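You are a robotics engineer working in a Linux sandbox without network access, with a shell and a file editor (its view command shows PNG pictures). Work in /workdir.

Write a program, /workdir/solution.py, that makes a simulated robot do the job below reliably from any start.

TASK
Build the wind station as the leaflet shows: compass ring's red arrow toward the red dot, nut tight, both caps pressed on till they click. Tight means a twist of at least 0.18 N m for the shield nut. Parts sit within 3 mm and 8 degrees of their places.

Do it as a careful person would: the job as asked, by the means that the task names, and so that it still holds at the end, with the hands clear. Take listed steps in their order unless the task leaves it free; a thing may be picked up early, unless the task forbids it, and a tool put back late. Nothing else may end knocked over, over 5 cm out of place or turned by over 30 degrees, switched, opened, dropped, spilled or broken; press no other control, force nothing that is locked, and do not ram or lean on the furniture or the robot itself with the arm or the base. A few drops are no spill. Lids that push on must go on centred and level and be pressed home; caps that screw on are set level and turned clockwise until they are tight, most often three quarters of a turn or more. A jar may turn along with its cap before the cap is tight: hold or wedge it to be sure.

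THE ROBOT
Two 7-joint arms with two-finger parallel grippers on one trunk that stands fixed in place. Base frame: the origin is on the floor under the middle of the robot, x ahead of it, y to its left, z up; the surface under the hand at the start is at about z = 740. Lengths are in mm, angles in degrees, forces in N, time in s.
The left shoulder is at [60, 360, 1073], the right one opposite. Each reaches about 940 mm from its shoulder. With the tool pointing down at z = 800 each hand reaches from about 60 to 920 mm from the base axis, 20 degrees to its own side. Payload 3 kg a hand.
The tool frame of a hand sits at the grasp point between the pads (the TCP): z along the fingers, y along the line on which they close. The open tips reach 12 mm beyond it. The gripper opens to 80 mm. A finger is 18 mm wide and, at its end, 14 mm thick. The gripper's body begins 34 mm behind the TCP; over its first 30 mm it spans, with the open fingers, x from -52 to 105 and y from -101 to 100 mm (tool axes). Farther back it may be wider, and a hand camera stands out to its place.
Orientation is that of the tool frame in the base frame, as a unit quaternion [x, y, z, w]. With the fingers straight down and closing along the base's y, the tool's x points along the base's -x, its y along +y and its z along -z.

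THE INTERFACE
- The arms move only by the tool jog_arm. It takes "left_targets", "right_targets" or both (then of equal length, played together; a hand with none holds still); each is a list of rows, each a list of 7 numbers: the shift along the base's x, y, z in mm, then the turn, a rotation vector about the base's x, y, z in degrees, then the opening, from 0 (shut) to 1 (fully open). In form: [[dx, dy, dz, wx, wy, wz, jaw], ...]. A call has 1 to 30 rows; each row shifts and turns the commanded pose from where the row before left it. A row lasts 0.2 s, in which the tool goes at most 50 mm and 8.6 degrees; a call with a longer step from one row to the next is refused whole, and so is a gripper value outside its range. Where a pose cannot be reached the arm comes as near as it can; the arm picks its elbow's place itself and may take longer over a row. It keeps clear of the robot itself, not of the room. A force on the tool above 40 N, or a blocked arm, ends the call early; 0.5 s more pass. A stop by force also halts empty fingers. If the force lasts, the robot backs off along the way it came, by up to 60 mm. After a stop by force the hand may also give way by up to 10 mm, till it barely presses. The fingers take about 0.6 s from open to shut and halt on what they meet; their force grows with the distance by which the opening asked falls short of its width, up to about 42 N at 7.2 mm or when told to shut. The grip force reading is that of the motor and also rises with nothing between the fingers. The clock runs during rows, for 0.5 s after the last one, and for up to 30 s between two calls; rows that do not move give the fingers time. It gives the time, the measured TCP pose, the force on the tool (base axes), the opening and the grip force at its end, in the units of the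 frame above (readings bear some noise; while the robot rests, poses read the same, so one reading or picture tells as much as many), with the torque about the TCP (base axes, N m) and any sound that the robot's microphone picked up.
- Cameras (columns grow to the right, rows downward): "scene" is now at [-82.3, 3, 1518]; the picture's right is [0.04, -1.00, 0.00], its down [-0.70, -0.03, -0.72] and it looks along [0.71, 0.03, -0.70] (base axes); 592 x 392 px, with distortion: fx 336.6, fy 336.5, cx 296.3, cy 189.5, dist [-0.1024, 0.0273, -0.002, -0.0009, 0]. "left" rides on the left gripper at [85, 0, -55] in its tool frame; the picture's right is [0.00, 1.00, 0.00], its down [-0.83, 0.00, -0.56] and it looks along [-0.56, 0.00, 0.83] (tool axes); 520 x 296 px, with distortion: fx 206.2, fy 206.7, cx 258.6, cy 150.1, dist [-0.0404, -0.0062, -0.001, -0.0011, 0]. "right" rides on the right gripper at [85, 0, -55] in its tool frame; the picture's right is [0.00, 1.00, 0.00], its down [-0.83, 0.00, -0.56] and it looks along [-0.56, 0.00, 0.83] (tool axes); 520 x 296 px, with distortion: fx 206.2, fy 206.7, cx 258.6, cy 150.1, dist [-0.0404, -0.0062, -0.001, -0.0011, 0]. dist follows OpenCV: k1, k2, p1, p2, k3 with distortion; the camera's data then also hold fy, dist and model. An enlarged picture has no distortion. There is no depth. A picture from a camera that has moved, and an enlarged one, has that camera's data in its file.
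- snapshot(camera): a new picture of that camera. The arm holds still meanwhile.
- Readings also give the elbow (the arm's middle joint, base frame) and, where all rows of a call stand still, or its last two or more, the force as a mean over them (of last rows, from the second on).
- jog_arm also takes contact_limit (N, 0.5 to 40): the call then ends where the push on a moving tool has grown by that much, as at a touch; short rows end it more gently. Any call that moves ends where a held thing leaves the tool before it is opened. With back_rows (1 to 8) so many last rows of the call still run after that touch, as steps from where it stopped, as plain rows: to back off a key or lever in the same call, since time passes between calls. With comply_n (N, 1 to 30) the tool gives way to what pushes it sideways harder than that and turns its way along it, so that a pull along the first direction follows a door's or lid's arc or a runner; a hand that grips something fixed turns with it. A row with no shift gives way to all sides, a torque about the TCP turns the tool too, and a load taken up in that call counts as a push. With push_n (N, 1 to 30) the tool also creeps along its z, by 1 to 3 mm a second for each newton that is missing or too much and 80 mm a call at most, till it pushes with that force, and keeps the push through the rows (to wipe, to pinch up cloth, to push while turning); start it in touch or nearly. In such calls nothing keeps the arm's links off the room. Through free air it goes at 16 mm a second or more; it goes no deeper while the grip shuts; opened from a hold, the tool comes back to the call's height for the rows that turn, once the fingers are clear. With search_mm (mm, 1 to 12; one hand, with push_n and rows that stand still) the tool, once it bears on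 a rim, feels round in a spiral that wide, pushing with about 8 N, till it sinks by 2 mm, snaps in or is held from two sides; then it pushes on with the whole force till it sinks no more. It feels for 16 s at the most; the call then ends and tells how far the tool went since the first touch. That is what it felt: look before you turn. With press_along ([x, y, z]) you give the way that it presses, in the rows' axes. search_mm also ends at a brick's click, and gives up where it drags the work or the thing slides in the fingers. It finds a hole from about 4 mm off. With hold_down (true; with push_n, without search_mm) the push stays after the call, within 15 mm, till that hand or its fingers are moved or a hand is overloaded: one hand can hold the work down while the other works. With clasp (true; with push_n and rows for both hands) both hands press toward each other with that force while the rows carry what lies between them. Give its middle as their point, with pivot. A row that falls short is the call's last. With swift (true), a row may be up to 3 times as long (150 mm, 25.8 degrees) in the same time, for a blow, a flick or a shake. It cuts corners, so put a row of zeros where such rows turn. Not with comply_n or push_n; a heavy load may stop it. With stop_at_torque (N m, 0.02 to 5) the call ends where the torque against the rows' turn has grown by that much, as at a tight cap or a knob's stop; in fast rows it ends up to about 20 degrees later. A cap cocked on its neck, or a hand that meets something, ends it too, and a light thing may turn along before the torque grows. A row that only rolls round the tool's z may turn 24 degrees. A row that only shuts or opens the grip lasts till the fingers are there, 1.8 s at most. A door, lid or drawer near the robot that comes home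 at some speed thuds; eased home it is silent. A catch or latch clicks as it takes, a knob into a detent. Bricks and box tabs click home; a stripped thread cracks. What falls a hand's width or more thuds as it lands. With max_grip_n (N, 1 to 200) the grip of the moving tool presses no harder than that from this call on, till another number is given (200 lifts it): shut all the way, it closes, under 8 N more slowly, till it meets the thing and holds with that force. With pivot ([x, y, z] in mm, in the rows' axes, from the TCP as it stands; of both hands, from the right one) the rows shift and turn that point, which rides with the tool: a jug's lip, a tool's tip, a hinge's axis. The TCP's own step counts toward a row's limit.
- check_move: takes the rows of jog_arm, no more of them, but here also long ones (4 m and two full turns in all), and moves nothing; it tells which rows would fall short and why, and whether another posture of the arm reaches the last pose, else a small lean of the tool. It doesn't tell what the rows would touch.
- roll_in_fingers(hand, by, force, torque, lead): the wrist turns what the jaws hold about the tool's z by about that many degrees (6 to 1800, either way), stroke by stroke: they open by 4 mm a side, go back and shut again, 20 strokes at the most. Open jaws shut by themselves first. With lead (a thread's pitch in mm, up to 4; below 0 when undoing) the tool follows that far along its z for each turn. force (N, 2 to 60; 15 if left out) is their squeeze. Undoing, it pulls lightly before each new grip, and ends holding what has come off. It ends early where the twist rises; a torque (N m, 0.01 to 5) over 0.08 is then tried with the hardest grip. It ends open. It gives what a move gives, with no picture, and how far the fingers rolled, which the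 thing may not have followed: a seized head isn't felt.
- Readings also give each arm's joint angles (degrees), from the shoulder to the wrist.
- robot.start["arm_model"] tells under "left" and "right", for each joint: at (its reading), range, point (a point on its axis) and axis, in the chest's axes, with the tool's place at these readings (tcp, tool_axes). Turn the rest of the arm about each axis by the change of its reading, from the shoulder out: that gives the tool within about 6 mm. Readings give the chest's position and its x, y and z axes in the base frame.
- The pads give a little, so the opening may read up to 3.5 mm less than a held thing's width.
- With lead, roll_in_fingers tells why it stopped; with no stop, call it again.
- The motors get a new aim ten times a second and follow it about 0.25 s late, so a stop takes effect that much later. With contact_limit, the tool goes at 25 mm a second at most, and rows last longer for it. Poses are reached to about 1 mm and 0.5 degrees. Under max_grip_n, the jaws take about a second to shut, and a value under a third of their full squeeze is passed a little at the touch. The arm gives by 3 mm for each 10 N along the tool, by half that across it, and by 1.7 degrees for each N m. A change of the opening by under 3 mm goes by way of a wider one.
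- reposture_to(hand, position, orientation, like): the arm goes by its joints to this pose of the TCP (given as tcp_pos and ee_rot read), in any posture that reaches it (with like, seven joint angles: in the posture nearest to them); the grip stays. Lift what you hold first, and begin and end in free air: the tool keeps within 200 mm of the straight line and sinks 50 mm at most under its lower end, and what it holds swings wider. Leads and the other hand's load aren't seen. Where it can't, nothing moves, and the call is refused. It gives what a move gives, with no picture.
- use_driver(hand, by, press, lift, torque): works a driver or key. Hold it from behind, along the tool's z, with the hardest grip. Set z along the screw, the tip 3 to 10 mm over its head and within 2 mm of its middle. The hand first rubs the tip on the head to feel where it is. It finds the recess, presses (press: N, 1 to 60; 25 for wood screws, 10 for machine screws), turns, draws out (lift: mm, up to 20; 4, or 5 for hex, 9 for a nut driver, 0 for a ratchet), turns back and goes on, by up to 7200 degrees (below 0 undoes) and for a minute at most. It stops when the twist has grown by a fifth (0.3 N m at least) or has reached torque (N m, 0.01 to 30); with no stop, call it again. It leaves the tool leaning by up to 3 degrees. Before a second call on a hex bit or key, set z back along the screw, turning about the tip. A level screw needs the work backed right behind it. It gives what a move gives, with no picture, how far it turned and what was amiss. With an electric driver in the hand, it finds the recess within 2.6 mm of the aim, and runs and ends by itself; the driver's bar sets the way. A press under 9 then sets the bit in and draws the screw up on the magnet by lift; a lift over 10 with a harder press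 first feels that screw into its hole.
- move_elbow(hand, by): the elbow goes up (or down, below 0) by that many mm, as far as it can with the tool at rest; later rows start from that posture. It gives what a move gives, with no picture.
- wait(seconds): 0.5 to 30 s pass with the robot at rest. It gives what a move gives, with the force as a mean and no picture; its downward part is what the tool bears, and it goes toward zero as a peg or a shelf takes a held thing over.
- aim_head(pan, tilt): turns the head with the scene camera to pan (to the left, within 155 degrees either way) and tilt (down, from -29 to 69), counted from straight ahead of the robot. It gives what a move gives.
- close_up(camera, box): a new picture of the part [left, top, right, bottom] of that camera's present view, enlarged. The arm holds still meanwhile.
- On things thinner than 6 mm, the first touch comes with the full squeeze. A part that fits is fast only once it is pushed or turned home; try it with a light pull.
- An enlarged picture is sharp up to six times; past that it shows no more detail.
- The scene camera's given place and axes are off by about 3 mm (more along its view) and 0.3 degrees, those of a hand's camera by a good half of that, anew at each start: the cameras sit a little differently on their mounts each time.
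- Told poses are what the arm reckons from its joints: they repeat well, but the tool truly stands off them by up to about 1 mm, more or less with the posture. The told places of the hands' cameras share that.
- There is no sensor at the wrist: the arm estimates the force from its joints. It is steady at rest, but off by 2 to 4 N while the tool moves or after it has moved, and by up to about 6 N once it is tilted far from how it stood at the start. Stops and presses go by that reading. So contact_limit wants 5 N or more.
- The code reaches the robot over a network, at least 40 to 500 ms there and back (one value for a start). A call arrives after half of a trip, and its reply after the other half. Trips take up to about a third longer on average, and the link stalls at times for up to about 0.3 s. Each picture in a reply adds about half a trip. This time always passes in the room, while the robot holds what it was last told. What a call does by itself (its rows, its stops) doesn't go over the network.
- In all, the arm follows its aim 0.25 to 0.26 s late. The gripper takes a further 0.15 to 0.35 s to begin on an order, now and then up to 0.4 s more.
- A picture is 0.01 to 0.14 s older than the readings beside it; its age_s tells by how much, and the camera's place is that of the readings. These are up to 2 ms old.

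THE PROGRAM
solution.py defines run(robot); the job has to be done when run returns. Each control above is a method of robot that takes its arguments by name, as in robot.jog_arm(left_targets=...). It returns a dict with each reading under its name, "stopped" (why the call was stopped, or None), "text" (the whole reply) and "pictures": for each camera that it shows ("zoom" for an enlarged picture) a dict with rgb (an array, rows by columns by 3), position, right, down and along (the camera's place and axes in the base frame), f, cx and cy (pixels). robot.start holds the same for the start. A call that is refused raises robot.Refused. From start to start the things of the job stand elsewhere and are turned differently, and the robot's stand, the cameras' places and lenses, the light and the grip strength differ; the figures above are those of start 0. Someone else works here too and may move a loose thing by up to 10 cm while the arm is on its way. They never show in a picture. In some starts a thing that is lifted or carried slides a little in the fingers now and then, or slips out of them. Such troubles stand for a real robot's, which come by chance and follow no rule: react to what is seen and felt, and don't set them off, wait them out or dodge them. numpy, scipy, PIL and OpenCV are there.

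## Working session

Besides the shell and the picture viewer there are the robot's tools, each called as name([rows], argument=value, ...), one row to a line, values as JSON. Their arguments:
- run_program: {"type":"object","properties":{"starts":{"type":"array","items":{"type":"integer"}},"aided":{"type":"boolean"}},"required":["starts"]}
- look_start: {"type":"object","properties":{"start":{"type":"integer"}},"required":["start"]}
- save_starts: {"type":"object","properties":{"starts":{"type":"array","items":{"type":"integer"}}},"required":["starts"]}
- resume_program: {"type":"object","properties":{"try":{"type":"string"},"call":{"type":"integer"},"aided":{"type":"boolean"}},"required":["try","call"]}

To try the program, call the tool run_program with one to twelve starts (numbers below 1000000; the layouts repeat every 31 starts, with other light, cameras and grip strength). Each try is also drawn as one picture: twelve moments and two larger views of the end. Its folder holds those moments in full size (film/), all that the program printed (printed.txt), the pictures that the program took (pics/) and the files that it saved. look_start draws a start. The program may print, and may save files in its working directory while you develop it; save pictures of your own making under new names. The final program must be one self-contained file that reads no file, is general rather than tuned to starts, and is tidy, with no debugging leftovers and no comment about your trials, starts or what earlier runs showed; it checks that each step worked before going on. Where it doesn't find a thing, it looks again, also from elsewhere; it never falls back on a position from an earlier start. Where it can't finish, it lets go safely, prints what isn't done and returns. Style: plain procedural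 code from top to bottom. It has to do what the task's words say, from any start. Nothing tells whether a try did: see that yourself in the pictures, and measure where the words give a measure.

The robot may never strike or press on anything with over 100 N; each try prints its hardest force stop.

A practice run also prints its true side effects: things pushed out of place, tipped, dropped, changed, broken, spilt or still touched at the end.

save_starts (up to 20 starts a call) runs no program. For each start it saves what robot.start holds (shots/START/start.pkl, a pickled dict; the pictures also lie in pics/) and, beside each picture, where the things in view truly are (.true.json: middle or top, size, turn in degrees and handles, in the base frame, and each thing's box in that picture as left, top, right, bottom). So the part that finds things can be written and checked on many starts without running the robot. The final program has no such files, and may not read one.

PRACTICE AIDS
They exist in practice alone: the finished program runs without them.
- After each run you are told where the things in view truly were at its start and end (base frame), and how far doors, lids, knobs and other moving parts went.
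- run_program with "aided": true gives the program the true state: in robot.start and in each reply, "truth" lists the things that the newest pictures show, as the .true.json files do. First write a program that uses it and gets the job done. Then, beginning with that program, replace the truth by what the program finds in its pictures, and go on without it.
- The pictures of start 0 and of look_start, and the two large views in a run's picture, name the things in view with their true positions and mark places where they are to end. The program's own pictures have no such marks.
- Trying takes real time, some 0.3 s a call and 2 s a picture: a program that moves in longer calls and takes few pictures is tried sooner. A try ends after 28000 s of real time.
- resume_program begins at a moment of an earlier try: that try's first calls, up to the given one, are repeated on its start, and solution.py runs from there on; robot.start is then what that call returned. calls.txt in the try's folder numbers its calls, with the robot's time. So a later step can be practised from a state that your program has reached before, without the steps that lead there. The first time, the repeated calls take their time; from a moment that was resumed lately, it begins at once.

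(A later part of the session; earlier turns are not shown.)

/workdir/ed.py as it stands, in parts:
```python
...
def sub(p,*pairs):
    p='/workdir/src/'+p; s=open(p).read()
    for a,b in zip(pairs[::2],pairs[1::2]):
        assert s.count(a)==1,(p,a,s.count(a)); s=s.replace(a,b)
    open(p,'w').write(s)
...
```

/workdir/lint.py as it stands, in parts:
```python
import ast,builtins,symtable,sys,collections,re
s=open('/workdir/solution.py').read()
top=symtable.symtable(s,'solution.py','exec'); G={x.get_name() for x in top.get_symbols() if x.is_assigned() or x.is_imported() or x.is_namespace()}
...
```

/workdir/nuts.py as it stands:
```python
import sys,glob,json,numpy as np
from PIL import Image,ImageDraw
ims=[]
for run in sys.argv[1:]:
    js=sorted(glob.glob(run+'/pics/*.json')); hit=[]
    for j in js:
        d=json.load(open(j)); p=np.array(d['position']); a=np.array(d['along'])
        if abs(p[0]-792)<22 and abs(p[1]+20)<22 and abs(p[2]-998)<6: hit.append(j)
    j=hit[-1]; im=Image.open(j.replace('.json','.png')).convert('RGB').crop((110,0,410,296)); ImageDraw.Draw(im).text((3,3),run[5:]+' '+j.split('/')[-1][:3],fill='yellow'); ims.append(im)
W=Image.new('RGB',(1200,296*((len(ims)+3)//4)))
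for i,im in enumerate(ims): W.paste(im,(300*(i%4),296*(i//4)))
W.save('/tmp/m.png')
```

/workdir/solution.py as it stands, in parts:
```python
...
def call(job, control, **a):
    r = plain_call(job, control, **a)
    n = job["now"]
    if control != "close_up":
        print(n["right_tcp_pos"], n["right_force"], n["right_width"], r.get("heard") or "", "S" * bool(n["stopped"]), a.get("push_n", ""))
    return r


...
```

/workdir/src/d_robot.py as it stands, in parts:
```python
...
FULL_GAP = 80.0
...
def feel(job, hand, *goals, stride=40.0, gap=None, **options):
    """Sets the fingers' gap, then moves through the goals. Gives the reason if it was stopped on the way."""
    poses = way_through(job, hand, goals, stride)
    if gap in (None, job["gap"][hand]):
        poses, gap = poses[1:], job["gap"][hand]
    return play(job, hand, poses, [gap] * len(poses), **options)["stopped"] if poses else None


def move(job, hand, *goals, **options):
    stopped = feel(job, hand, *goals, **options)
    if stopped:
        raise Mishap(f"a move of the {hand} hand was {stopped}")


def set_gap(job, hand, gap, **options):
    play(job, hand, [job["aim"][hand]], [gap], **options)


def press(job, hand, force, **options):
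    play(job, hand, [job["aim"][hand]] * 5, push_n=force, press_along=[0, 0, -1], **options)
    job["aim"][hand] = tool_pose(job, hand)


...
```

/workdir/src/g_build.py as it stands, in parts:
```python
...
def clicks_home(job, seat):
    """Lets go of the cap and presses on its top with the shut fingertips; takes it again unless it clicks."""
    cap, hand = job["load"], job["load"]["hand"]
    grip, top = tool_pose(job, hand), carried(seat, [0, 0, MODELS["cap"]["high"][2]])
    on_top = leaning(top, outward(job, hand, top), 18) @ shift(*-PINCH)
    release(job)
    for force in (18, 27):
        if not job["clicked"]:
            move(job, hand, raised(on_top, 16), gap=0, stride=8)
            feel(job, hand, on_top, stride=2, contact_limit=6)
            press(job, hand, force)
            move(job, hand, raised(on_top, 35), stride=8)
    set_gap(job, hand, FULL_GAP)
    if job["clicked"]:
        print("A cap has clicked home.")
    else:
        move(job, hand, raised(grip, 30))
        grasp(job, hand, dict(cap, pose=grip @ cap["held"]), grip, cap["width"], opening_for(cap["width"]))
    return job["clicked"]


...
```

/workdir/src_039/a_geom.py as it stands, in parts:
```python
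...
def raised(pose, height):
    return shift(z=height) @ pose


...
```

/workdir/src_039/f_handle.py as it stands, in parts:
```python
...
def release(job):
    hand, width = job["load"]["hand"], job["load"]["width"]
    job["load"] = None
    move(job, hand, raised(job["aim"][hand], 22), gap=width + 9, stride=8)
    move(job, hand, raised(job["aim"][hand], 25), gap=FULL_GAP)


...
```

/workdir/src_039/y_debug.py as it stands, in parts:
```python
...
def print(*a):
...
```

```bash
cd /workdir && tail -32 runs/047_start9032/calls.txt | cut -c1-140; python3 - <<'E'
s=open('runs/047_start9032/solution.py').read()
s=s.replace('''        print(n["right_tcp_pos"], n["right_force"]''','''        t = job["robot"].snapshot(camera="right").get("truth") if a.get("push_n") or a.get("contact_limit") or n["right_width"] > 70 else None
        for x in t or []:
            if any(k in str(x) for k in ("cap", "vane hub")) and "-16" in str(x):
                print("     ", str(x)[:230])
        print(n["right_tcp_pos"], n["right_force"]''')
open('solution.py','w').write(s)
E
```

```text
330 681.8 s jog_arm
331 681.9 s close_up
332 684.5 s jog_arm
333 686.7 s jog_arm
334 689.0 s jog_arm
335 691.3 s jog_arm
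336 692.9 s jog_arm
337 694.4 s jog_arm
338 695.4 s jog_arm
339 697.5 s jog_arm
340 699.1 s jog_arm
341 700.7 s jog_arm
342 702.2 s jog_arm
343 703.2 s jog_arm
344 706.3 s jog_arm
345 707.5 s jog_arm
346 709.1 s jog_arm
347 710.3 s jog_arm
348 710.4 s close_up
349 712.3 s jog_arm
350 712.4 s close_up
351 714.4 s jog_arm
352 714.5 s close_up
353 716.1 s jog_arm
354 718.1 s jog_arm
355 720.1 s jog_arm
356 722.0 s jog_arm
357 724.7 s jog_arm
358 727.2 s jog_arm
359 728.8 s jog_arm
360 730.3 s jog_arm
361 731.7 s jog_arm
```

resume_program(try="041_start9032", call=330, aided=true)

```text
start 9032: the program ran to its end; ended at 734 s after 46 calls; force stops 0; side effects: none; picture: runs/048_start9032/film.png
truly, at the start (base frame, mm): spindle bearing middle [618.0, 85.0, 753.0], turned -89.0 degrees; spindle bearing middle [619.0, 35.0, 753.0], turned -89.0 degrees; rotor hub middle [671.0, 155.0, 752.0], turned -91.0 degrees; wind scoop middle [675.0, 268.0, 775.0], turned 101.0 degrees; wind scoop middle [749.0, 283.0, 775.0], turned 101.0 degrees; wind scoop middle [822.0, 297.0, 775.0], turned 101.0 degrees; compass ring middle [616.0, -174.0, 745.0], turned -63.0 degrees; vane hub middle [665.0, -280.0, 752.0], turned -75.0 degrees; vane tail middle [843.0, -402.0, 785.0], turned -69.0 degrees; vane pointer middle [783.0, -413.0, 768.0], turned -69.0 degrees; shield plate middle [716.0, 66.0, 751.0], turned -96.0 degrees; shield plate middle [723.0, -23.0, 751.0], turned -87.0 degrees; shield plate middle [727.0, -132.0, 751.0], turned -107.0 degrees; shield roof middle [765.0, -258.0, 751.0], turned -87.0 degrees; spindle cap middle [620.0, -15.0, 758.0], turned -89.0 degrees; spindle cap middle [622.0, -65.0, 758.0], turned -89.0 degrees
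truly, at the end (base frame, mm): spindle bearing middle [829.0, 104.0, 809.0], turned -89.0 degrees; spindle bearing middle [830.0, -166.0, 809.0], turned -128.0 degrees; rotor hub middle [825.0, 105.0, 825.0], turned 165.0 degrees; wind scoop middle [675.0, 268.0, 775.0], turned 101.0 degrees; wind scoop middle [749.0, 283.0, 775.0], turned 101.0 degrees; wind scoop middle [822.0, 297.0, 775.0], turned 101.0 degrees; compass ring middle [830.0, -166.0, 783.0], turned 90.0 degrees; vane hub middle [830.0, -166.0, 825.0], turned 15.0 degrees; vane tail middle [843.0, -402.0, 785.0], turned -69.0 degrees; vane pointer middle [783.0, -413.0, 768.0], turned -69.0 degrees; shield plate middle [830.0, -31.0, 812.0], turned -111.0 degrees; shield plate middle [830.0, -31.0, 794.0], turned -87.0 degrees; shield plate middle [830.0, -31.0, 776.0], turned -102.0 degrees; shield roof middle [830.0, -31.0, 830.0], turned -64.0 degrees; spindle cap middle [621.0, -15.0, 758.0], turned -89.0 degrees; spindle cap middle [830.0, -166.0, 846.0], turned -47.0 degrees
0] 35.5   
[839.4, -162.4, 858.8] [2.3, 0.4, 2.0] 20.3   
RETRY
[839.7, -162.4, 878.8] [0.9, 0.4, 0.7] 20.3   
[789.3, -176.5, 881.1] [0.4, 0.3, 0.8] 20.3   
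[835.5, -162.2, 877.7] [-0.2, -0.3, 0.8] 20.3   
[828.5, -165.3, 880.6] [1.2, 0.8, 0.5] 20.3   
      {'name': 'vane hub', 'centre': [830.0, -166.0, 825.0], 'size': [68.0, 18.0, 24.0], 'yaw': 15.0, 'tilt': 0, 'foot_top_z': [813.0, 837.0]}
      {'name': 'spindle cap', 'centre': [830.0, -165.0, 860.0], 'size': [21.0, 21.0, 16.0], 'yaw': -46.0, 'tilt': 12, 'foot_top_z': [849.0, 871.0]}
[828.7, -164.9, 869.5] [1.4, 0.5, 1.4] 20.3   
[828.7, -165.3, 870.0] [1.3, 0.2, 1.3] 20.3   
      {'name': 'vane hub', 'centre': [830.0, -166.0, 825.0], 'size': [68.0, 18.0, 24.0], 'yaw': 15.0, 'tilt': 0, 'foot_top_z': [813.0, 837.0]}
      {'name': 'spindle cap', 'centre': [830.0, -166.0, 850.0], 'size': [21.0, 21.0, 16.0], 'yaw': -47.0, 'tilt': 7, 'foot_top_z': [841.0, 860.0]}
[828.7, -165.5, 860.1] [3.7, 0.3, 1.6] 20.3   
[828.5, -166.3, 882.8] [0.2, 0.2, 2.0] 30.4   
      {'name': 'vane hub', 'centre': [830.0, -166.0, 825.0], 'size': [68.0, 18.0, 24.0], 'yaw': 15.0, 'tilt': 0, 'foot_top_z': [813.0, 837.0]}
      {'name': 'spindle cap', 'centre': [830.0, -166.0, 848.0], 'size': [21.0, 21.0, 16.0], 'yaw': -47.0, 'tilt': 0, 'foot_top_z': [840.0, 856.0]}
[828.8, -165.7, 908.2] [0.9, 0.3, 2.1] 80.0   
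[833.1, -163.8, 879.0] [-0.7, 0.1, 1.0] 0.0   
      {'name': 'vane hub', 'centre': [830.0, -166.0, 825.0], 'size': [68.0, 18.0, 24.0], 'yaw': 15.0, 'tilt': 0, 'foot_top_z': [813.0, 837.0]}
      {'name': 'spindle cap', 'centre': [830.0, -166.0, 848.0], 'size': [21.0, 21.0, 16.0], 'yaw': -47.0, 'tilt': 0, 'foot_top_z': [840.0, 856.0]}
[833.0, -164.1, 869.0] [0.9, -0.1, 1.4] 0.0  S 
      {'name': 'vane hub', 'centre': [830.0, -166.0, 825.0], 'size': [68.0, 18.0, 24.0], 'yaw': 15.0, 'tilt': 0, 'foot_top_z': [813.0, 837.0]}
      {'name': 'spindle cap', 'centre': [830.0, -166.0, 846.0], 'size': [21.0, 21.0, 16.0], 'yaw': -47.0, 'tilt': 0, 'foot_top_z': [838.0, 855.0]}
[832.9, -163.8, 867.5] [-1.4, -1.5, 16.5] 0.0 snap  18
[832.1, -164.4, 887.6] [-0.2, 0.0, 0.8] 0.0   
      {'name': 'vane hub', 'centre': [830.0, -166.0, 825.0], 'size': [68.0, 18.0, 24.0], 'yaw': 15.0, 'tilt': 0, 'foot_top_z': [813.0, 837.0]}
      {'name': 'spindle cap', 'centre': [830.0, -166.0, 846.0], 'size': [21.0, 21.0, 16.0], 'yaw': -47.0, 'tilt': 0, 'foot_top_z': [838.0, 854.0]}
[832.1, -164.5, 887.6] [-0.1, -0.1, 0.7] 80.0   
A cap has clicked home.
```

```bash
cd /workdir && python3 - <<'E'
from ed import *
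sub('src/g_build.py','''    """Lets go of the cap and presses on its top with the shut fingertips; takes it again unless it clicks."""
''','''    """Presses the held cap down and lets go; if it has not clicked, presses on its top with the shut fingertips.

    A cap that has still not clicked is taken again.
    """
''','''    release(job)
    for force in (18, 27):
        if not job["clicked"]:
            move(job, hand, raised(on_top, 16), gap=0, stride=8)
            feel(job, hand, on_top, stride=2, contact_limit=6)
            press(job, hand, force)
            move(job, hand, raised(on_top, 35), stride=8)
    set_gap(job, hand, FULL_GAP)
''','''    for force in (13, 18):
        if not job["clicked"]:
            press(job, hand, force)
    release(job)
    if not job["clicked"]:
        move(job, hand, raised(on_top, 16), gap=0, stride=8)
        feel(job, hand, on_top, stride=2, contact_limit=6)
        press(job, hand, 25)
        move(job, hand, raised(on_top, 35), stride=8)
        set_gap(job, hand, FULL_GAP)
''')
E
sed -n 49,78p src/g_build.py; python3 build.py final && python3 lint.py; sed -n 355,410p src/h_stray.py
```

```text
def clicks_home(job, seat):
    """Lets go of the cap and presses on its top with the shut fingertips; takes it again unless it clicks."""
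    cap, hand = job["load"], job["load"]["hand"]
    grip, top = tool_pose(job, hand), carried(seat, [0, 0, MODELS["cap"]["high"][2]])
    on_top = leaning(top, outward(job, hand, top), 18) @ shift(*-PINCH)
    release(job)
    for force in (18, 27):
        if not job["clicked"]:
            move(job, hand, raised(on_top, 16), gap=0, stride=8)
            feel(job, hand, on_top, stride=2, contact_limit=6)
            press(job, hand, force)
            move(job, hand, raised(on_top, 35), stride=8)
    set_gap(job, hand, FULL_GAP)
    if job["clicked"]:
        print("A cap has clicked home.")
    else:
        move(job, hand, raised(grip, 30))
        grasp(job, hand, dict(cap, pose=grip @ cap["held"]), grip, cap["width"], opening_for(cap["width"]))
    return job["clicked"]


# ---------------------------------------------------------------- hubs and racks

# How far a rack may be shifted outward and twisted before it is slid along its length, in order of choice.
SIDESTEPS = [(0, 0), (12, 0), (12, 6), (24, 0), (24, 6), (24, 12), (30, 18), (0, -6), (-12, -12), (-15, 0), (-30, 0)]


def on_hub(job, hub):
    return [hub] + [thing for thing in job["mounted"] if HUB.get(thing["kind"]) == hub["kind"]]

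1980 lines
unused globals: ['run']

def find_offered(job):
    """Looks whether the part that was last brought to a seat has stayed there, or is stuck on the way down to it."""
    offer = job["offered"]
    kind, period, seat = offer["kind"], LOOKS[offer["kind"]][1], offer["pose"]
    if kind in HUB:
        seat = of_kind(job["mounted"], HUB[kind])[0]["pose"] @ seat
    else:
        seat = job["beam"]["pose"] @ seat
    spot = raised(seat, offer["entry"] / 2)[:3, 3]
    views = [look_down(job, offer["hand"], spot + place, spot, 2 * MODELS[kind]["radius"])
             for place in ([-90, 0, 0], [-60, 80 * SIDE[offer["hand"]], 0])]
    views = [dict(view, screens=view["screens"] + screens_near(job, spot)) for view in views]
    turns = range(-9, 10, 3) if kind in HUB else range(0, max(period, 1), 5)
    poses = [raised(seat, height) @ turn(z=angle) for height in np.arange(-1, offer["entry"] + 4, 3) for angle in turns]
    spread = 2, 2, 4, 3, 3, 5 * (period > 0)
    pose, support = refine(MODELS[kind], search(MODELS[kind], poses, views[0], 2, spread, tries=8)[0], views, spread)
    if support > 0.45 and (kind != "cap" or job["clicked"]) and sits_on(kind, pose, seat):
        take_as_mounted(job, {"kind": kind, "pose": shift(*seat[:3, 3]) @ turn(z=yaw_of(pose))})
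    elif support > 0.45:
        return [{"kind": kind, "pose": pose, "doubted": True}]
    return []


def trusted(job, part):
    """Whether a sighting from afar will do: not where a grip has failed, nor at a new place for a lost part."""
    for old in of_kind(job["things"], part["kind"]):
        if length((old["pose"] - part["pose"])[:3, 3]) < 9:
            return not old["doubted"]
    return part["kind"] != job["lifted"]


def missing(things):
    return [kind for kind in KIT for _ in range(KIT[kind] - len(of_kind(things, kind)))]


def survey(job):
    """Parks the arms, and finds the station and all that is not mounted yet."""
    for hand in SIDE:
        park(job, hand)
    view = joined([close_up(job, "scene", [[x, y, TABLE]], 140) for x in (670, 920) for y in (350, -30, -410)])
    find_base(job, view)
    for hub in of_kind(job["mounted"], *HUB.values()):
        find_hub(job, hub)
    stuck = find_offered(job) if job["offered"] else []
    known = as_bodies(station(job) + stuck)
    holders = take_stock(view, ["scoop rack", "tray"], known)
    holders += take_stock(view, ["vane rack"], known + as_bodies(holders))
    for holder in holders:
        holder["pose"] = holder["pose"] @ turn(z=180 * (abs(yaw_of(holder["pose"])) > 90))
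    parts = take_stock(view, missing(job["mounted"] + stuck), known)
    job["things"] = [part for part in parts if trusted(job, part)] + stuck + holders
    for part in without(parts, *job["things"]):
        examine(job, part["kind"], carried(part["pose"], MODELS[part["kind"]]["middle"]))
    for kind in missing(job["mounted"] + job["things"]):
        find_stray(job, kind, view)Traceback (most recent call last):
  File "<stdin>", line 2, in <module>
  File "/workdir/ed.py", line 3, in sub
    p='/workdir/src/'+p; s=open(p).read()
                           ~~~~^^^
FileNotFoundError: [Errno 2] No such file or directory: '/workdir/src/src/g_build.py'
```

```bash
cd /workdir && python3 - <<'E'
from ed import *
sub('g_build.py','''    """Lets go of the cap and presses on its top with the shut fingertips; takes it again unless it clicks."""
''','''    """Presses the held cap down and lets go; if it has not clicked, presses on its top with the shut fingertips.

    A cap that has still not clicked is taken again.
    """
''','''    release(job)
    for force in (18, 27):
        if not job["clicked"]:
            move(job, hand, raised(on_top, 16), gap=0, stride=8)
            feel(job, hand, on_top, stride=2, contact_limit=6)
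            press(job, hand, force)
            move(job, hand, raised(on_top, 35), stride=8)
    set_gap(job, hand, FULL_GAP)
''','''    for force in (13, 18):
        if not job["clicked"]:
            press(job, hand, force)
    release(job)
    if not job["clicked"]:
        move(job, hand, raised(on_top, 16), gap=0, stride=8)
        feel(job, hand, on_top, stride=2, contact_limit=6)
        press(job, hand, 25)
        move(job, hand, raised(on_top, 35), stride=8)
        set_gap(job, hand, FULL_GAP)
''')
E
sed -n 49,75p src/g_build.py; python3 build.py final && python3 lint.py; grep -n "bias\|CAMERA_AT" src/*.py; python3 build.py e0.py
```

```text
def clicks_home(job, seat):
    """Presses the held cap down and lets go; if it has not clicked, presses on its top with the shut fingertips.

    A cap that has still not clicked is taken again.
    """
    cap, hand = job["load"], job["load"]["hand"]
    grip, top = tool_pose(job, hand), carried(seat, [0, 0, MODELS["cap"]["high"][2]])
    on_top = leaning(top, outward(job, hand, top), 18) @ shift(*-PINCH)
    for force in (13, 18):
        if not job["clicked"]:
            press(job, hand, force)
    release(job)
    if not job["clicked"]:
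        move(job, hand, raised(on_top, 16), gap=0, stride=8)
        feel(job, hand, on_top, stride=2, contact_limit=6)
        press(job, hand, 25)
        move(job, hand, raised(on_top, 35), stride=8)
        set_gap(job, hand, FULL_GAP)
    if job["clicked"]:
        print("A cap has clicked home.")
    else:
        move(job, hand, raised(grip, 30))
        grasp(job, hand, dict(cap, pose=grip @ cap["held"]), grip, cap["width"], opening_for(cap["width"]))
    return job["clicked"]


# ---------------------------------------------------------------- hubs and racks
1985 lines
unused globals: ['run']
2201 lines
```

run_program(starts=[9032,301,13001,13102,13203,13304])

```text
start 9032: the program ran to its end; ended at 924 s after 479 calls; force stops 0; side effects: none; picture: runs/049_start9032/film.png
truly, at the start (base frame, mm): spindle bearing middle [618.0, 85.0, 753.0], turned -89.0 degrees; spindle bearing middle [619.0, 35.0, 753.0], turned -89.0 degrees; rotor hub middle [671.0, 155.0, 752.0], turned -91.0 degrees; wind scoop middle [675.0, 268.0, 775.0], turned 101.0 degrees; wind scoop middle [749.0, 283.0, 775.0], turned 101.0 degrees; wind scoop middle [822.0, 297.0, 775.0], turned 101.0 degrees; compass ring middle [616.0, -174.0, 745.0], turned -63.0 degrees; vane hub middle [665.0, -280.0, 752.0], turned -75.0 degrees; vane tail middle [843.0, -402.0, 785.0], turned -69.0 degrees; vane pointer middle [783.0, -413.0, 768.0], turned -69.0 degrees; shield plate middle [716.0, 66.0, 751.0], turned -96.0 degrees; shield plate middle [723.0, -23.0, 751.0], turned -87.0 degrees; shield plate middle [727.0, -132.0, 751.0], turned -107.0 degrees; shield roof middle [765.0, -258.0, 751.0], turned -87.0 degrees; spindle cap middle [620.0,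 -15.0, 758.0], turned -89.0 degrees; spindle cap middle [622.0, -65.0, 758.0], turned -89.0 degrees
truly, at the end (base frame, mm): spindle bearing middle [830.0, 103.0, 809.0], turned -93.0 degrees; spindle bearing middle [830.0, -167.0, 809.0], turned -130.0 degrees; rotor hub middle [830.0, 98.0, 825.0], turned -91.0 degrees; wind scoop middle [882.0, 125.0, 836.0], turned 29.0 degrees; wind scoop middle [823.0, 47.0, 836.0], turned -91.0 degrees; wind scoop middle [785.0, 138.0, 836.0], turned 149.0 degrees; compass ring middle [830.0, -167.0, 783.0], turned 90.0 degrees; vane hub middle [830.0, -167.0, 825.0], turned -91.0 degrees; vane tail middle [830.0, -225.0, 846.0], turned -91.0 degrees; vane pointer middle [831.0, -121.0, 829.0], turned 89.0 degrees; shield plate middle [830.0, -32.0, 812.0], turned -112.0 degrees; shield plate middle [830.0, -32.0, 794.0], turned -87.0 degrees; shield plate middle [830.0, -32.0, 776.0], turned -107.0 degrees; shield roof middle [830.0, -32.0, 830.0], turned -74.0 degrees; spindle cap middle [830.0, 103.0, 846.0], turned -74.0 degrees; spindle cap middle [830.0, -167.0, 846.0], turned -44.0 degrees
on is built.
  924.3 r wai [479.6, -499.3, 979.5] F[0.1, 0.3, 0.1] T[-0.11, 0.23, -0.05] w45.6 g0 q[-39, -11, 20, 145, 6, 45, -133] {'seconds': 0.5} 
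CHECKPOINT end clock 924.3




























































































































































































































































































































































































































































































































































































































































































































































































































































































































































































































































































































































































































































































































































































































































































































































































































































































































































































































































































































































































































































































































































































































































































































































































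 TROUBLES None step 26

start 301: the program ran to its end; ended at 1178 s after 533 calls; force stops 0; side effects: none; picture: runs/049_start301/film.png
truly, at the start (base frame, mm): spindle bearing middle [615.0, 58.0, 753.0], turned -85.0 degrees; spindle bearing middle [619.0, 8.0, 753.0], turned -85.0 degrees; rotor hub middle [689.0, 170.0, 752.0], turned -91.0 degrees; wind scoop middle [637.0, 271.0, 775.0], turned 92.0 degrees; wind scoop middle [712.0, 273.0, 775.0], turned 91.0 degrees; wind scoop middle [787.0, 275.0, 775.0], turned 91.0 degrees; compass ring middle [638.0, -188.0, 745.0], turned -68.0 degrees; vane hub middle [645.0, -344.0, 752.0], turned -109.0 degrees; vane tail middle [954.0, -375.0, 785.0], turned -80.0 degrees; vane pointer middle [893.0, -374.0, 768.0], turned -80.0 degrees; shield plate middle [704.0, 71.0, 751.0], turned -87.0 degrees; shield plate middle [732.0, -43.0, 751.0], turned -90.0 degrees; shield plate middle [730.0, -163.0, 751.0], turned -89.0 degrees; shield roof middle [801.0, -318.0, 751.0], turned -72.0 degrees; spindle cap middle [623.0, -42.0, 758.0], turned -85.0 degrees; spindle cap middle [628.0, -92.0, 758.0], turned -85.0 degrees
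truly, at the end (base frame, mm): spindle bearing middle [830.0, 100.0, 809.0], turned -65.0 degrees; spindle bearing middle [829.0, -170.0, 809.0], turned -120.0 degrees; rotor hub middle [834.0, 103.0, 825.0], turned 29.0 degrees; wind scoop middle [883.0, 122.0, 836.0], turned 29.0 degrees; wind scoop middle [785.0, 135.0, 836.0], turned 149.0 degrees; wind scoop middle [822.0, 44.0, 836.0], turned -91.0 degrees; compass ring middle [829.0, -169.0, 783.0], turned 90.0 degrees; vane hub middle [829.0, -170.0, 825.0], turned -90.0 degrees; vane tail middle [829.0, -228.0, 846.0], turned -90.0 degrees; vane pointer middle [829.0, -123.0, 829.0], turned 90.0 degrees; shield plate middle [830.0, -34.0, 812.0], turned -102.0 degrees; shield plate middle [830.0, -34.0, 794.0], turned -91.0 degrees; shield plate middle [830.0, -34.0, 776.0], turned -90.0 degrees; shield roof middle [830.0, -35.0, 830.0], turned -57.0 degrees; spindle cap middle [830.0, 101.0, 846.0], turned -70.0 degrees; spindle cap middle [829.0, -169.0, 846.0], turned -85.0 degrees
s built.
 1177.8 r wai [480.7, -499.9, 980.5] F[-0.6, -0.5, -1.3] T[0.05, -0.16, 0.06] w46.1 g0 q[-17, -10, -1, 145, -1, 45, -128] {'seconds': 0.5} 
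CHECKPOINT end clock 1177.8




























































































































































































































































































































































































































































































































































































































































































































































































































































































































































































































































































































































































































































































































































































































































































































































































































































































































































































































































































































































































































































































































































































































































































































































































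 TROUBLES None step 26

start 13001: the program ran to its end; ended at 1019 s after 482 calls; force stops 0; side effects: none; picture: runs/049_start13001/film.png
truly, at the start (base frame, mm): spindle bearing middle [649.0, 73.0, 753.0], turned -101.0 degrees; spindle bearing middle [639.0, 24.0, 753.0], turned -101.0 degrees; rotor hub middle [734.0, 225.0, 752.0], turned -73.0 degrees; wind scoop middle [823.0, 234.0, 775.0], turned 123.0 degrees; wind scoop middle [886.0, 274.0, 775.0], turned 123.0 degrees; wind scoop middle [949.0, 315.0, 775.0], turned 123.0 degrees; compass ring middle [635.0, -178.0, 745.0], turned -53.0 degrees; vane hub middle [614.0, -305.0, 752.0], turned -94.0 degrees; vane tail middle [820.0, -393.0, 785.0], turned -97.0 degrees; vane pointer middle [762.0, -374.0, 768.0], turned -97.0 degrees; shield plate middle [729.0, 72.0, 751.0], turned -89.0 degrees; shield plate middle [727.0, -41.0, 751.0], turned -93.0 degrees; shield plate middle [725.0, -153.0, 751.0], turned -93.0 degrees; shield roof middle [682.0, -281.0, 751.0], turned -98.0 degrees; spindle cap middle [629.0, -25.0, 758.0], turned -101.0 degrees; spindle cap middle [619.0, -74.0, 758.0], turned -101.0 degrees
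truly, at the end (base frame, mm): spindle bearing middle [829.0, 103.0, 809.0], turned -106.0 degrees; spindle bearing middle [828.0, -167.0, 809.0], turned -123.0 degrees; rotor hub middle [833.0, 105.0, 825.0], turned 29.0 degrees; wind scoop middle [822.0, 47.0, 836.0], turned -91.0 degrees; wind scoop middle [882.0, 125.0, 836.0], turned 29.0 degrees; wind scoop middle [784.0, 138.0, 836.0], turned 149.0 degrees; compass ring middle [829.0, -167.0, 783.0], turned 90.0 degrees; vane hub middle [829.0, -167.0, 825.0], turned -90.0 degrees; vane tail middle [829.0, -226.0, 846.0], turned -90.0 degrees; vane pointer middle [829.0, -121.0, 829.0], turned 90.0 degrees; shield plate middle [829.0, -32.0, 812.0], turned -104.0 degrees; shield plate middle [829.0, -32.0, 794.0], turned -93.0 degrees; shield plate middle [829.0, -33.0, 776.0], turned -93.0 degrees; shield roof middle [829.0, -32.0, 830.0], turned -84.0 degrees; spindle cap middle [829.0, 103.0, 846.0], turned -86.0 degrees; spindle cap middle [829.0, -167.0, 846.0], turned -117.0 degrees
 is built.
 1018.6 r wai [480.7, -500.0, 980.2] F[-0.2, 0.5, 1.3] T[0.01, -0.01, -0.12] w46.2 g0 q[-39, -11, 20, 145, 5, 46, -132] {'seconds': 0.5} 
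CHECKPOINT end clock 1018.6




























































































































































































































































































































































































































































































































































































































































































































































































































































































































































































































































































































































































































































































































































































































































































































































































































































































































































































































































































































































































































































































































































































































































































































































































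 TROUBLES None step 26

start 13102: the program ran to its end; ended at 1118 s after 493 calls; force stops 0; side effects: none; picture: runs/049_start13102/film.png
truly, at the start (base frame, mm): spindle bearing middle [651.0, 67.0, 753.0], turned -98.0 degrees; spindle bearing middle [644.0, 17.0, 753.0], turned -98.0 degrees; rotor hub middle [631.0, 152.0, 752.0], turned -101.0 degrees; wind scoop middle [649.0, 268.0, 775.0], turned 118.0 degrees; wind scoop middle [716.0, 303.0, 775.0], turned 118.0 degrees; wind scoop middle [782.0, 338.0, 775.0], turned 118.0 degrees; compass ring middle [620.0, -180.0, 745.0], turned -56.0 degrees; vane hub middle [626.0, -311.0, 752.0], turned -81.0 degrees; vane tail middle [887.0, -304.0, 785.0], turned -87.0 degrees; vane pointer middle [826.0, -294.0, 768.0], turned -87.0 degrees; shield plate middle [726.0, 74.0, 751.0], turned -86.0 degrees; shield plate middle [725.0, -30.0, 751.0], turned -90.0 degrees; shield plate middle [725.0, -125.0, 751.0], turned -90.0 degrees; shield roof middle [700.0, -294.0, 751.0], turned -74.0 degrees; spindle cap middle [637.0, -32.0, 758.0], turned -98.0 degrees; spindle cap middle [629.0, -82.0, 758.0], turned -98.0 degrees
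truly, at the end (base frame, mm): spindle bearing middle [828.0, 100.0, 809.0], turned -92.0 degrees; spindle bearing middle [827.0, -170.0, 809.0], turned -139.0 degrees; rotor hub middle [832.0, 102.0, 825.0], turned 30.0 degrees; wind scoop middle [880.0, 123.0, 836.0], turned 30.0 degrees; wind scoop middle [783.0, 134.0, 836.0], turned 150.0 degrees; wind scoop middle [821.0, 44.0, 836.0], turned -90.0 degrees; compass ring middle [827.0, -170.0, 783.0], turned 90.0 degrees; vane hub middle [828.0, -170.0, 825.0], turned -88.0 degrees; vane tail middle [830.0, -228.0, 846.0], turned -88.0 degrees; vane pointer middle [826.0, -123.0, 829.0], turned 92.0 degrees; shield plate middle [827.0, -34.0, 812.0], turned -101.0 degrees; shield plate middle [828.0, -34.0, 794.0], turned -91.0 degrees; shield plate middle [828.0, -34.0, 776.0], turned -94.0 degrees; shield roof middle [827.0, -34.0, 830.0], turned -59.0 degrees; spindle cap middle [828.0, 100.0, 846.0], turned -83.0 degrees; spindle cap middle [827.0, -170.0, 846.0], turned -38.0 degrees
 980.3] F[2.3, 3.3, 1.9] T[-0.43, 0.33, -0.11] w46.1 g0 q[-39, -11, 21, 145, 6, 45, -133] {'seconds': 0.5} 
CHECKPOINT end clock 1117.7















































































































































































































































































































































































































































































































































































































































































































































































































































































































































































































































































































































































































































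












































































































































































































































































































































































































































































































































































































































































































































































































































































































































































































































































































































 TROUBLES [(4, 'the shield plate is not where it was')] step 26

start 13203: the program ran to its end; ended at 1017 s after 506 calls; force stops 0; side effects: none; picture: runs/049_start13203/film.png
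truly, at the start (base frame, mm): spindle bearing middle [628.0, 48.0, 753.0], turned -87.0 degrees; spindle bearing middle [630.0, -2.0, 753.0], turned -87.0 degrees; rotor hub middle [629.0, 178.0, 752.0], turned -86.0 degrees; wind scoop middle [656.0, 343.0, 775.0], turned 72.0 degrees; wind scoop middle [728.0, 319.0, 775.0], turned 72.0 degrees; wind scoop middle [799.0, 296.0, 775.0], turned 72.0 degrees; compass ring middle [649.0, -184.0, 745.0], turned -58.0 degrees; vane hub middle [584.0, -283.0, 752.0], turned -84.0 degrees; vane tail middle [946.0, -319.0, 785.0], turned -58.0 degrees; vane pointer middle [888.0, -341.0, 768.0], turned -58.0 degrees; shield plate middle [719.0, 84.0, 751.0], turned -116.0 degrees; shield plate middle [710.0, -38.0, 751.0], turned -84.0 degrees; shield plate middle [732.0, -122.0, 751.0], turned -85.0 degrees; shield roof middle [769.0, -264.0, 751.0], turned -105.0 degrees; spindle cap middle [633.0, -52.0, 758.0], turned -87.0 degrees; spindle cap middle [636.0, -101.0, 758.0], turned -87.0 degrees
truly, at the end (base frame, mm): spindle bearing middle [829.0, 102.0, 809.0], turned -114.0 degrees; spindle bearing middle [828.0, -168.0, 809.0], turned -25.0 degrees; rotor hub middle [825.0, 104.0, 825.0], turned 148.0 degrees; wind scoop middle [882.0, 123.0, 836.0], turned 28.0 degrees; wind scoop middle [785.0, 137.0, 836.0], turned 148.0 degrees; wind scoop middle [821.0, 45.0, 836.0], turned -92.0 degrees; compass ring middle [828.0, -168.0, 783.0], turned 90.0 degrees; vane hub middle [829.0, -168.0, 825.0], turned -89.0 degrees; vane tail middle [830.0, -227.0, 846.0], turned -89.0 degrees; vane pointer middle [828.0, -122.0, 829.0], turned 91.0 degrees; shield plate middle [829.0, -33.0, 812.0], turned -132.0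 degrees; shield plate middle [829.0, -33.0, 794.0], turned -54.0 degrees; shield plate middle [829.0, -33.0, 776.0], turned -85.0 degrees; shield roof middle [829.0, -33.0, 830.0], turned -91.0 degrees; spindle cap middle [829.0, 102.0, 846.0], turned -72.0 degrees; spindle cap middle [828.0, -168.0, 846.0], turned -42.0 degrees
 q[-18, -11, -1, 145, 0, 45, -128] {'seconds': 0.5} 
CHECKPOINT end clock 1016.9



































































































































































































































































































































































































































































































































































































































































































































































































































































































































































































































































































































































































































































































































































































































































































































































































































































































































































































































































































































































































































































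
























































































































































































































































































































 TROUBLES [(12, 'a move of the left hand was stopped in row 8 (left hand): the held thing left the tool; th')] step 26

start 13304: the program ran to its end; ended at 914 s after 474 calls; force stops 0; side effects: none; picture: runs/049_start13304/film.png
truly, at the start (base frame, mm): spindle bearing middle [602.0, 63.0, 753.0], turned -87.0 degrees; spindle bearing middle [605.0, 13.0, 753.0], turned -87.0 degrees; rotor hub middle [634.0, 148.0, 752.0], turned -108.0 degrees; wind scoop middle [755.0, 371.0, 775.0], turned 61.0 degrees; wind scoop middle [820.0, 334.0, 775.0], turned 61.0 degrees; wind scoop middle [886.0, 298.0, 775.0], turned 61.0 degrees; compass ring middle [634.0, -175.0, 745.0], turned -58.0 degrees; vane hub middle [647.0, -318.0, 752.0], turned -73.0 degrees; vane tail middle [923.0, -357.0, 785.0], turned -53.0 degrees; vane pointer middle [868.0, -383.0, 768.0], turned -53.0 degrees; shield plate middle [725.0, 113.0, 751.0], turned -85.0 degrees; shield plate middle [716.0, -13.0, 751.0], turned -109.0 degrees; shield plate middle [727.0, -158.0, 751.0], turned -89.0 degrees; shield roof middle [759.0, -272.0, 751.0], turned -65.0 degrees; spindle cap middle [607.0, -37.0, 758.0], turned -87.0 degrees; spindle cap middle [609.0, -87.0, 758.0], turned -87.0 degrees
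truly, at the end (base frame, mm): spindle bearing middle [829.0, 102.0, 809.0], turned -78.0 degrees; spindle bearing middle [828.0, -168.0, 809.0], turned -123.0 degrees; rotor hub middle [829.0, 97.0, 825.0], turned -90.0 degrees; wind scoop middle [881.0, 125.0, 836.0], turned 30.0 degrees; wind scoop middle [823.0, 45.0, 836.0], turned -90.0 degrees; wind scoop middle [784.0, 136.0, 836.0], turned 150.0 degrees; compass ring middle [829.0, -167.0, 783.0], turned 90.0 degrees; vane hub middle [829.0, -168.0, 825.0], turned -91.0 degrees; vane tail middle [828.0, -226.0, 846.0], turned -91.0 degrees; vane pointer middle [830.0, -122.0, 829.0], turned 89.0 degrees; shield plate middle [829.0, -33.0, 812.0], turned -100.0 degrees; shield plate middle [829.0, -32.0, 794.0], turned -124.0 degrees; shield plate middle [829.0, -32.0, 776.0], turned -90.0 degrees; shield roof middle [829.0, -33.0, 830.0], turned -50.0 degrees; spindle cap middle [829.0, 102.0, 846.0], turned -72.0 degrees; spindle cap middle [828.0, -168.0, 846.0], turned -72.0 degrees
on is built.
  914.3 r wai [480.0, -499.5, 980.8] F[0.8, 1.0, 2.2] T[-0.18, 0.19, -0.13] w45.9 g0 q[-40, -11, 22, 145, 6, 46, -133] {'seconds': 0.5} 
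CHECKPOINT end clock 914.3




























































































































































































































































































































































































































































































































































































































































































































































































































































































































































































































































































































































































































































































































































































































































































































































































































































































































































































































































































































































































































































































































































































































































































































































































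 TROUBLES None step 26
```

```bash
cd /workdir && python3 - <<'E'
import glob,re,numpy as np
for pat in ('033','034','036','049'):
    parts=[];sits=[];searches=0;n=0
    for d in sorted(glob.glob(f'runs/{pat}_start*')):
        t=open(d+'/printed.txt').read(); n+=1
        p=[eval(x) for x in re.findall(r'^PART (\[.*\])',t,re.M)]
        s=[eval(x) for x in re.findall(r'^SITS .* (\[.*\])',t,re.M)]
        parts+=p; sits+=s; searches+=t.count('search_mm')
        if pat=='049':
            p=np.array(p); s=np.array(s)
            print(d, 'part',np.hypot(p[:,0],p[:,1]).round(1).tolist(), 'searches',t.count('search_mm'), re.findall(r'fast under [\d.]+',t), re.findall(r"push_n': (1[38]|25)",t))
    parts=np.array(parts); sits=np.array(sits)
    print(pat,n,'part xy rms',np.sqrt((parts[:,:2]**2).sum(1).mean()).round(2),'max',np.hypot(parts[:,0],parts[:,1]).max().round(1),'sits rms',np.sqrt((sits[:,:2]**2).sum(1).mean()).round(2),'searches/run',round(searches/n,2))
E
python3 nuts.py runs/049_start*
```

```text
033 12 part xy rms 1.47 max 14.5 sits rms 0.77 searches/run 1.83
034 12 part xy rms 0.52 max 1.6 sits rms 0.7 searches/run 1.5
036 12 part xy rms 0.53 max 2.2 sits rms 0.71 searches/run 1.25
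runs/049_start13001 part [0.3, 0.6, 0.3, 0.3, 0.3, 0.6, 0.4, 0.6, 0.3, 0.2, 0.2, 0.4, 0.8, 0.3, 0.4, 0.1, 0.7] searches 0 ['fast under 0.45'] ['13', '13']
runs/049_start13102 part [0.7, 0.4, 0.5, 0.2, 0.3, 0.5, 0.3, 0.1, 0.2, 0.1, 0.1, 0.4, 0.1, 0.2, 0.2, 0.4, 0.4] searches 0 ['fast under 0.46'] ['13', '13']
runs/049_start13203 part [0.4, 0.5, 0.1, 0.2, 0.2, 0.3, 0.4, 0.4, 0.4, 0.2, 0.1, 0.4, 0.5, 0.7, 0.4, 0.8, 0.4] searches 3 ['fast under 0.29'] ['13', '13']
runs/049_start13304 part [0.5, 0.1, 0.2, 0.4, 0.2, 0.5, 0.2, 0.2, 0.2, 0.2, 0.1, 0.4, 0.7, 0.7, 0.7, 0.2, 0.1] searches 0 ['fast under 0.61'] ['13', '13', '18']
runs/049_start301 part [0.4, 0.1, 0.4, 0.4, 0.4, 0.4, 0.4, 0.2, 0.3, 0.4, 0.4, 0.2, 0.3, 0.8, 1.0, 0.4, 0.4] searches 0 ['fast under 0.50'] ['13', '13']
runs/049_start9032 part [0.4, 0.1, 0.1, 0.7, 0.4, 0.3, 0.6, 0.2, 0.8, 0.1, 0.2, 0.8, 0.4, 0.4, 0.5, 0.4, 0.2] searches 0 ['fast under 0.61'] ['13', '13']
049 6 part xy rms 0.42 max 1.0 sits rms 0.82 searches/run 0.5
```

View /tmp/m.png

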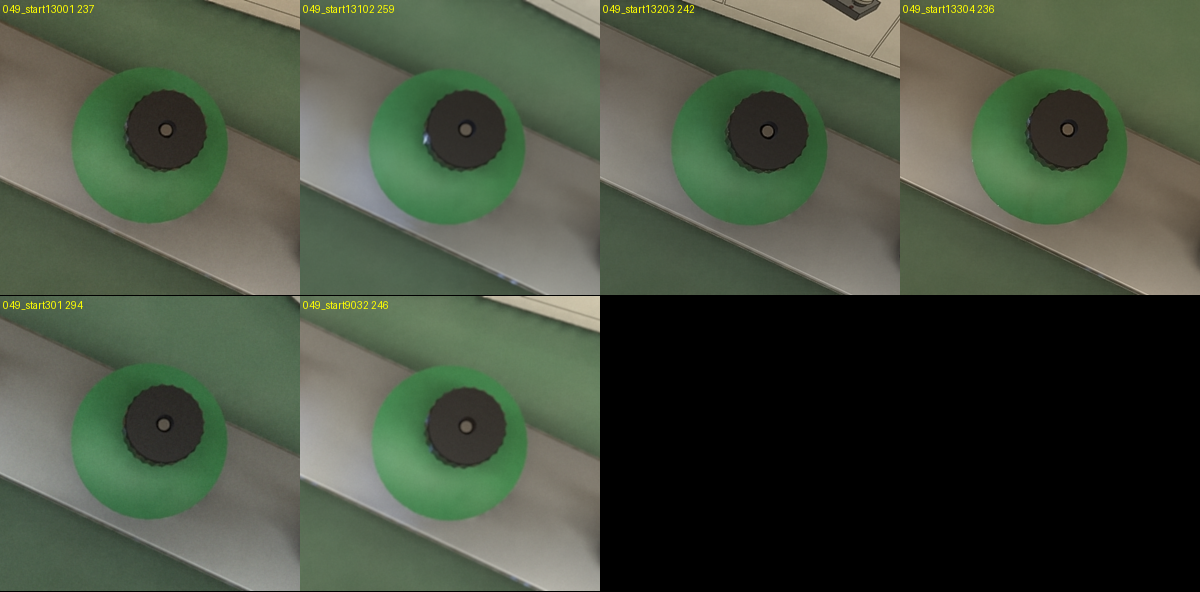

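```bash
cd /workdir && awk '/^STEP /{on=($2==9)} on' runs/049_start13203/printed.txt | grep -av "CHECKPOINT\|^ *$" | sed "s/ q\[[^]]*\]//; s/'//g; s/, /,/g; s/^ *//; s/ jog / /" | cut -c1-130 | tail -62
```

```text
306.2 r [829.1,-30.9,863.9] F[2.9,-0.6,-1.2] T[0.31,-0.19,0.18] w27.9 g36  
309.8 r [828.7,-31.7,864.3] F[-1.4,-1.5,-1.9] T[0.32,-0.18,0.02] w37.8 g0  
312.6 r [828.7,-30.9,863.9] F[-1.3,-2.5,-0.8] T[0.19,-0.31,0.04] w27.9 g36  
316.1 r [828.6,-31.8,863.9] F[-1.8,-1.3,0.0] T[0.31,-0.15,-0.01] w37.8 g0  
319.1 r [829.0,-31.2,863.8] F[-3.8,-2.6,-0.6] T[0.28,-0.29,0.09] w27.9 g36  
FIT 48 shield nut 0.69 [829.77 -31.26 843.27 | y15.1 p0.0 r0.0] d=[-0.1,-0.2,-1.1,0.0,0.0,0.0] none
322.9 r [828.7,-32.3,862.7] F[-2.0,-0.1,-0.9] T[0.27,-0.3,0.11] w37.8 g0  
325.9 r [828.9,-31.3,863.0] F[1.8,-1.3,-2.2] T[0.27,-0.19,0.12] w27.9 g36  
329.6 r [828.5,-31.3,862.9] F[-1.6,-1.5,-0.9] T[0.29,-0.17,0.05] w38.0 g0  
332.6 r [829.1,-31.7,862.8] F[0.7,-1.5,-0.8] T[0.17,-0.24,-0.1] w27.9 g36  
336.0 r [828.7,-32.0,862.9] F[-1.8,-1.3,-0.8] T[0.25,-0.13,0.08] w38.0 g0  
338.8 r [829.1,-32.0,862.8] F[1.3,-3.6,-1.6] T[0.15,-0.22,0.22] w27.9 g36  
342.1 r [829.2,-32.1,863.3] F[-2.7,-1.5,-0.5] T[0.31,-0.22,0.08] w38.0 g0  
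344.9 r [829.4,-32.4,862.8] F[-2.3,-4.3,-2.0] T[0.08,-0.44,0.18] w27.9 g36  
348.4 r [829.0,-32.3,863.3] F[-1.6,-1.1,-1.9] T[0.52,-0.12,0.08] w38.0 g0  
351.4 r [828.9,-32.2,862.3] F[0.7,-3.2,-0.1] T[0.24,-0.15,0.11] w27.9 g36  
FIT 49 shield nut 0.66 [829.34 -32.17 842.23 | y15.1 p0.0 r0.0] d=[-0.4,-0.9,-1.0,0.0,0.0,0.0] none
356.3 r [828.5,-33.0,860.5] F[-1.3,-2.4,-0.4] T[0.4,-0.03,0.09] w38.0 g0  
358.0 r [828.7,-33.0,863.1] F[-1.0,-1.8,-1.5] T[0.46,-0.21,0.13] w38.0 g0  
359.0 r [828.4,-32.8,862.1] F[-1.6,-1.8,-1.6] T[0.43,-0.27,0.16] w38.0 g0  
362.0 r [828.6,-32.1,861.9] F[1.7,-1.7,-0.9] T[0.16,-0.3,0.16] w27.9 g36  
366.0 r [828.6,-33.0,861.9] F[-3.1,-0.2,-0.4] T[0.23,-0.3,0.08] w38.0 g0  
368.9 r [828.8,-32.4,861.6] F[2.5,-1.5,-0.3] T[0.15,-0.24,0.11] w27.9 g36  
372.4 r [828.5,-33.1,861.9] F[-1.2,0.7,-0.3] T[0.14,-0.23,0.04] w38.0 g0  
375.4 r [828.7,-32.2,861.7] F[1.9,-1.5,-0.7] T[0.25,-0.38,0.12] w27.9 g36  
379.6 r [828.7,-32.5,862.0] F[-1.2,-2.0,-1.4] T[0.48,-0.2,-0.02] w38.0 g0  
382.5 r [828.5,-32.1,861.9] F[-2.5,-4.1,-1.1] T[0.58,-0.41,0.21] w27.9 g36  
385.9 r [827.9,-33.0,862.0] F[-1.9,-1.6,-0.4] T[0.36,-0.34,0.12] w37.8 g0  
388.9 r [828.4,-32.5,862.1] F[1.2,-4.0,-1.3] T[0.23,-0.31,0.34] w27.7 g36  
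FIT 50 shield nut 0.70 [829.14 -32.72 841.30 | y15.1 p0.0 r0.0] d=[-0.2,-0.5,-0.9,0.0,0.0,0.0] none
392.4 r [828.6,-33.8,861.2] F[-2.0,-2.4,-1.3] T[0.31,-0.27,0.18] w37.8 g0  
394.2 r [828.4,-33.4,861.0] F[-2.6,-2.7,-1.8] T[0.51,-0.4,0.15] w28.1 g25 {max_grip_n: 28} 
395.1 r [828.2,-33.4,861.0] F[-1.1,-2.9,-1.4] T[0.36,-0.26,0.25] w27.9 g24 {max_grip_n: 28} 
395.9 r [828.1,-33.2,860.9] F[-1.5,-1.7,-0.8] T[0.3,-0.38,0.26] w27.9 g24 {max_grip_n: 28} 
396.7 r [828.3,-33.0,860.9] F[0.8,-3.8,-0.6] T[0.44,-0.39,0.41] w28.1 g24 {max_grip_n: 28} 
397.5 r [829.0,-32.7,860.9] F[3.1,-2.8,-1.4] T[0.18,-0.51,0.25] w28.6 g26 {max_grip_n: 28} 
398.2 r [828.4,-32.9,861.2] F[-0.2,-4.9,0.1] T[0.55,-0.27,0.34] w29.2 g28 {max_grip_n: 28} 
399.0 r [828.0,-32.7,861.2] F[-2.3,-1.8,0.2] T[0.25,-0.24,0.06] w29.2 g28 {max_grip_n: 28} 
399.8 r [828.1,-32.5,861.3] F[-1.0,-1.6,0.7] T[0.29,-0.32,-0.08] w28.3 g25 {max_grip_n: 28} 
400.6 r [828.2,-32.3,861.4] F[-1.8,-3.1,0.7] T[0.09,-0.23,0.18] w28.3 g25 {max_grip_n: 28} 
401.5 r [828.5,-32.3,861.3] F[2.5,-2.2,0.0] T[0.29,-0.23,0.34] w29.0 g28 {max_grip_n: 28} 
FIT 51 shield nut 0.65 [829.10 -33.06 841.47 | y15.1 p0.0 r0.0] d=[-0.0,-0.3,0.2,0.0,0.0,0.0] none
405.8 r [828.1,-33.9,861.0] F[-2.3,-1.9,-1.1] T[0.18,-0.25,0.13] w37.8 g0  
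407.5 r [828.1,-33.6,861.1] F[-2.0,-1.7,-1.0] T[0.43,-0.31,0.01] w29.0 g24 {max_grip_n: 28} 
408.3 r [828.0,-33.6,861.1] F[-2.3,-2.3,-0.6] T[0.36,-0.33,0.23] w29.2 g26 {max_grip_n: 28} 
409.1 r [828.2,-33.2,860.8] F[-1.7,-3.1,0.0] T[0.54,-0.27,0.1] w29.0 g25 {max_grip_n: 28} 
409.9 r [827.8,-33.3,860.8] F[-3.2,-2.5,-0.2] T[0.44,-0.2,0.25] w28.1 g22 {max_grip_n: 28} 
410.8 r [828.7,-32.9,860.9] F[2.9,0.5,0.2] T[0.21,-0.31,0.42] w28.6 g23 {max_grip_n: 28} 
411.5 r [828.3,-32.9,861.0] F[-1.6,-2.2,-1.1] T[0.32,-0.22,0.14] w29.4 g26 {max_grip_n: 28} 
412.3 r [827.8,-32.7,861.1] F[-2.0,-4.3,-0.4] T[0.37,-0.31,0.25] w29.2 g26 {max_grip_n: 28} 
413.1 r [828.0,-33.0,861.2] F[-1.0,-1.2,-0.8] T[0.04,-0.37,-0.07] w28.6 g23 {max_grip_n: 28} 
413.9 r [828.4,-33.0,861.3] F[2.2,-1.0,-0.3] T[0.22,-0.26,0.41] w28.1 g22 {max_grip_n: 28} 
414.7 r [827.9,-32.6,861.3] F[-1.7,-2.5,0.5] T[0.12,-0.08,0.27] w29.0 g25 {max_grip_n: 28} 
FIT 52 shield nut 0.64 [829.29 -32.95 841.25 | y15.1 p0.0 r0.0] d=[0.2,0.1,-0.2,0.0,0.0,0.0] none
416.9 r [828.0,-32.5,896.0] F[-1.5,-1.6,-2.1] T[0.33,-0.24,0.23] w37.8 g0 {max_grip_n: 200} 
The nut is tight: it stands fast under 0.29 N m.
419.7 r [753.9,-168.4,904.7] F[-2.5,-1.9,-1.8] T[0.23,-0.39,0.02] w79.6 g0  
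421.6 r [753.8,-33.0,904.0] F[-1.9,-0.9,-0.3] T[0.12,-0.27,0.19] w79.6 g0  
FIT 53 beam 0.73 [827.90 -32.38 739.45 | y-89.9 p0.0 r0.0] d=[-1.4,0.6,0.0,0.0,0.0,-0.0] none
FIT 54 beam 0.73 [828.31 -32.36 739.66 | y-90.0 p0.0 r0.0] d=[0.4,0.0,0.2,0.0,0.0,-0.1] none
FIT 55 beam 0.73 [828.31 -32.36 739.66 | y-90.0 p0.0 r0.0] d=[0.4,0.0,0.2,0.0,0.0,-0.1] none
423.2 r wai [753.8,-33.2,904.1] F[-2.1,-1.0,-0.7] T[0.16,-0.34,0.12] w79.6 g0 {seconds: 0.5} 
```

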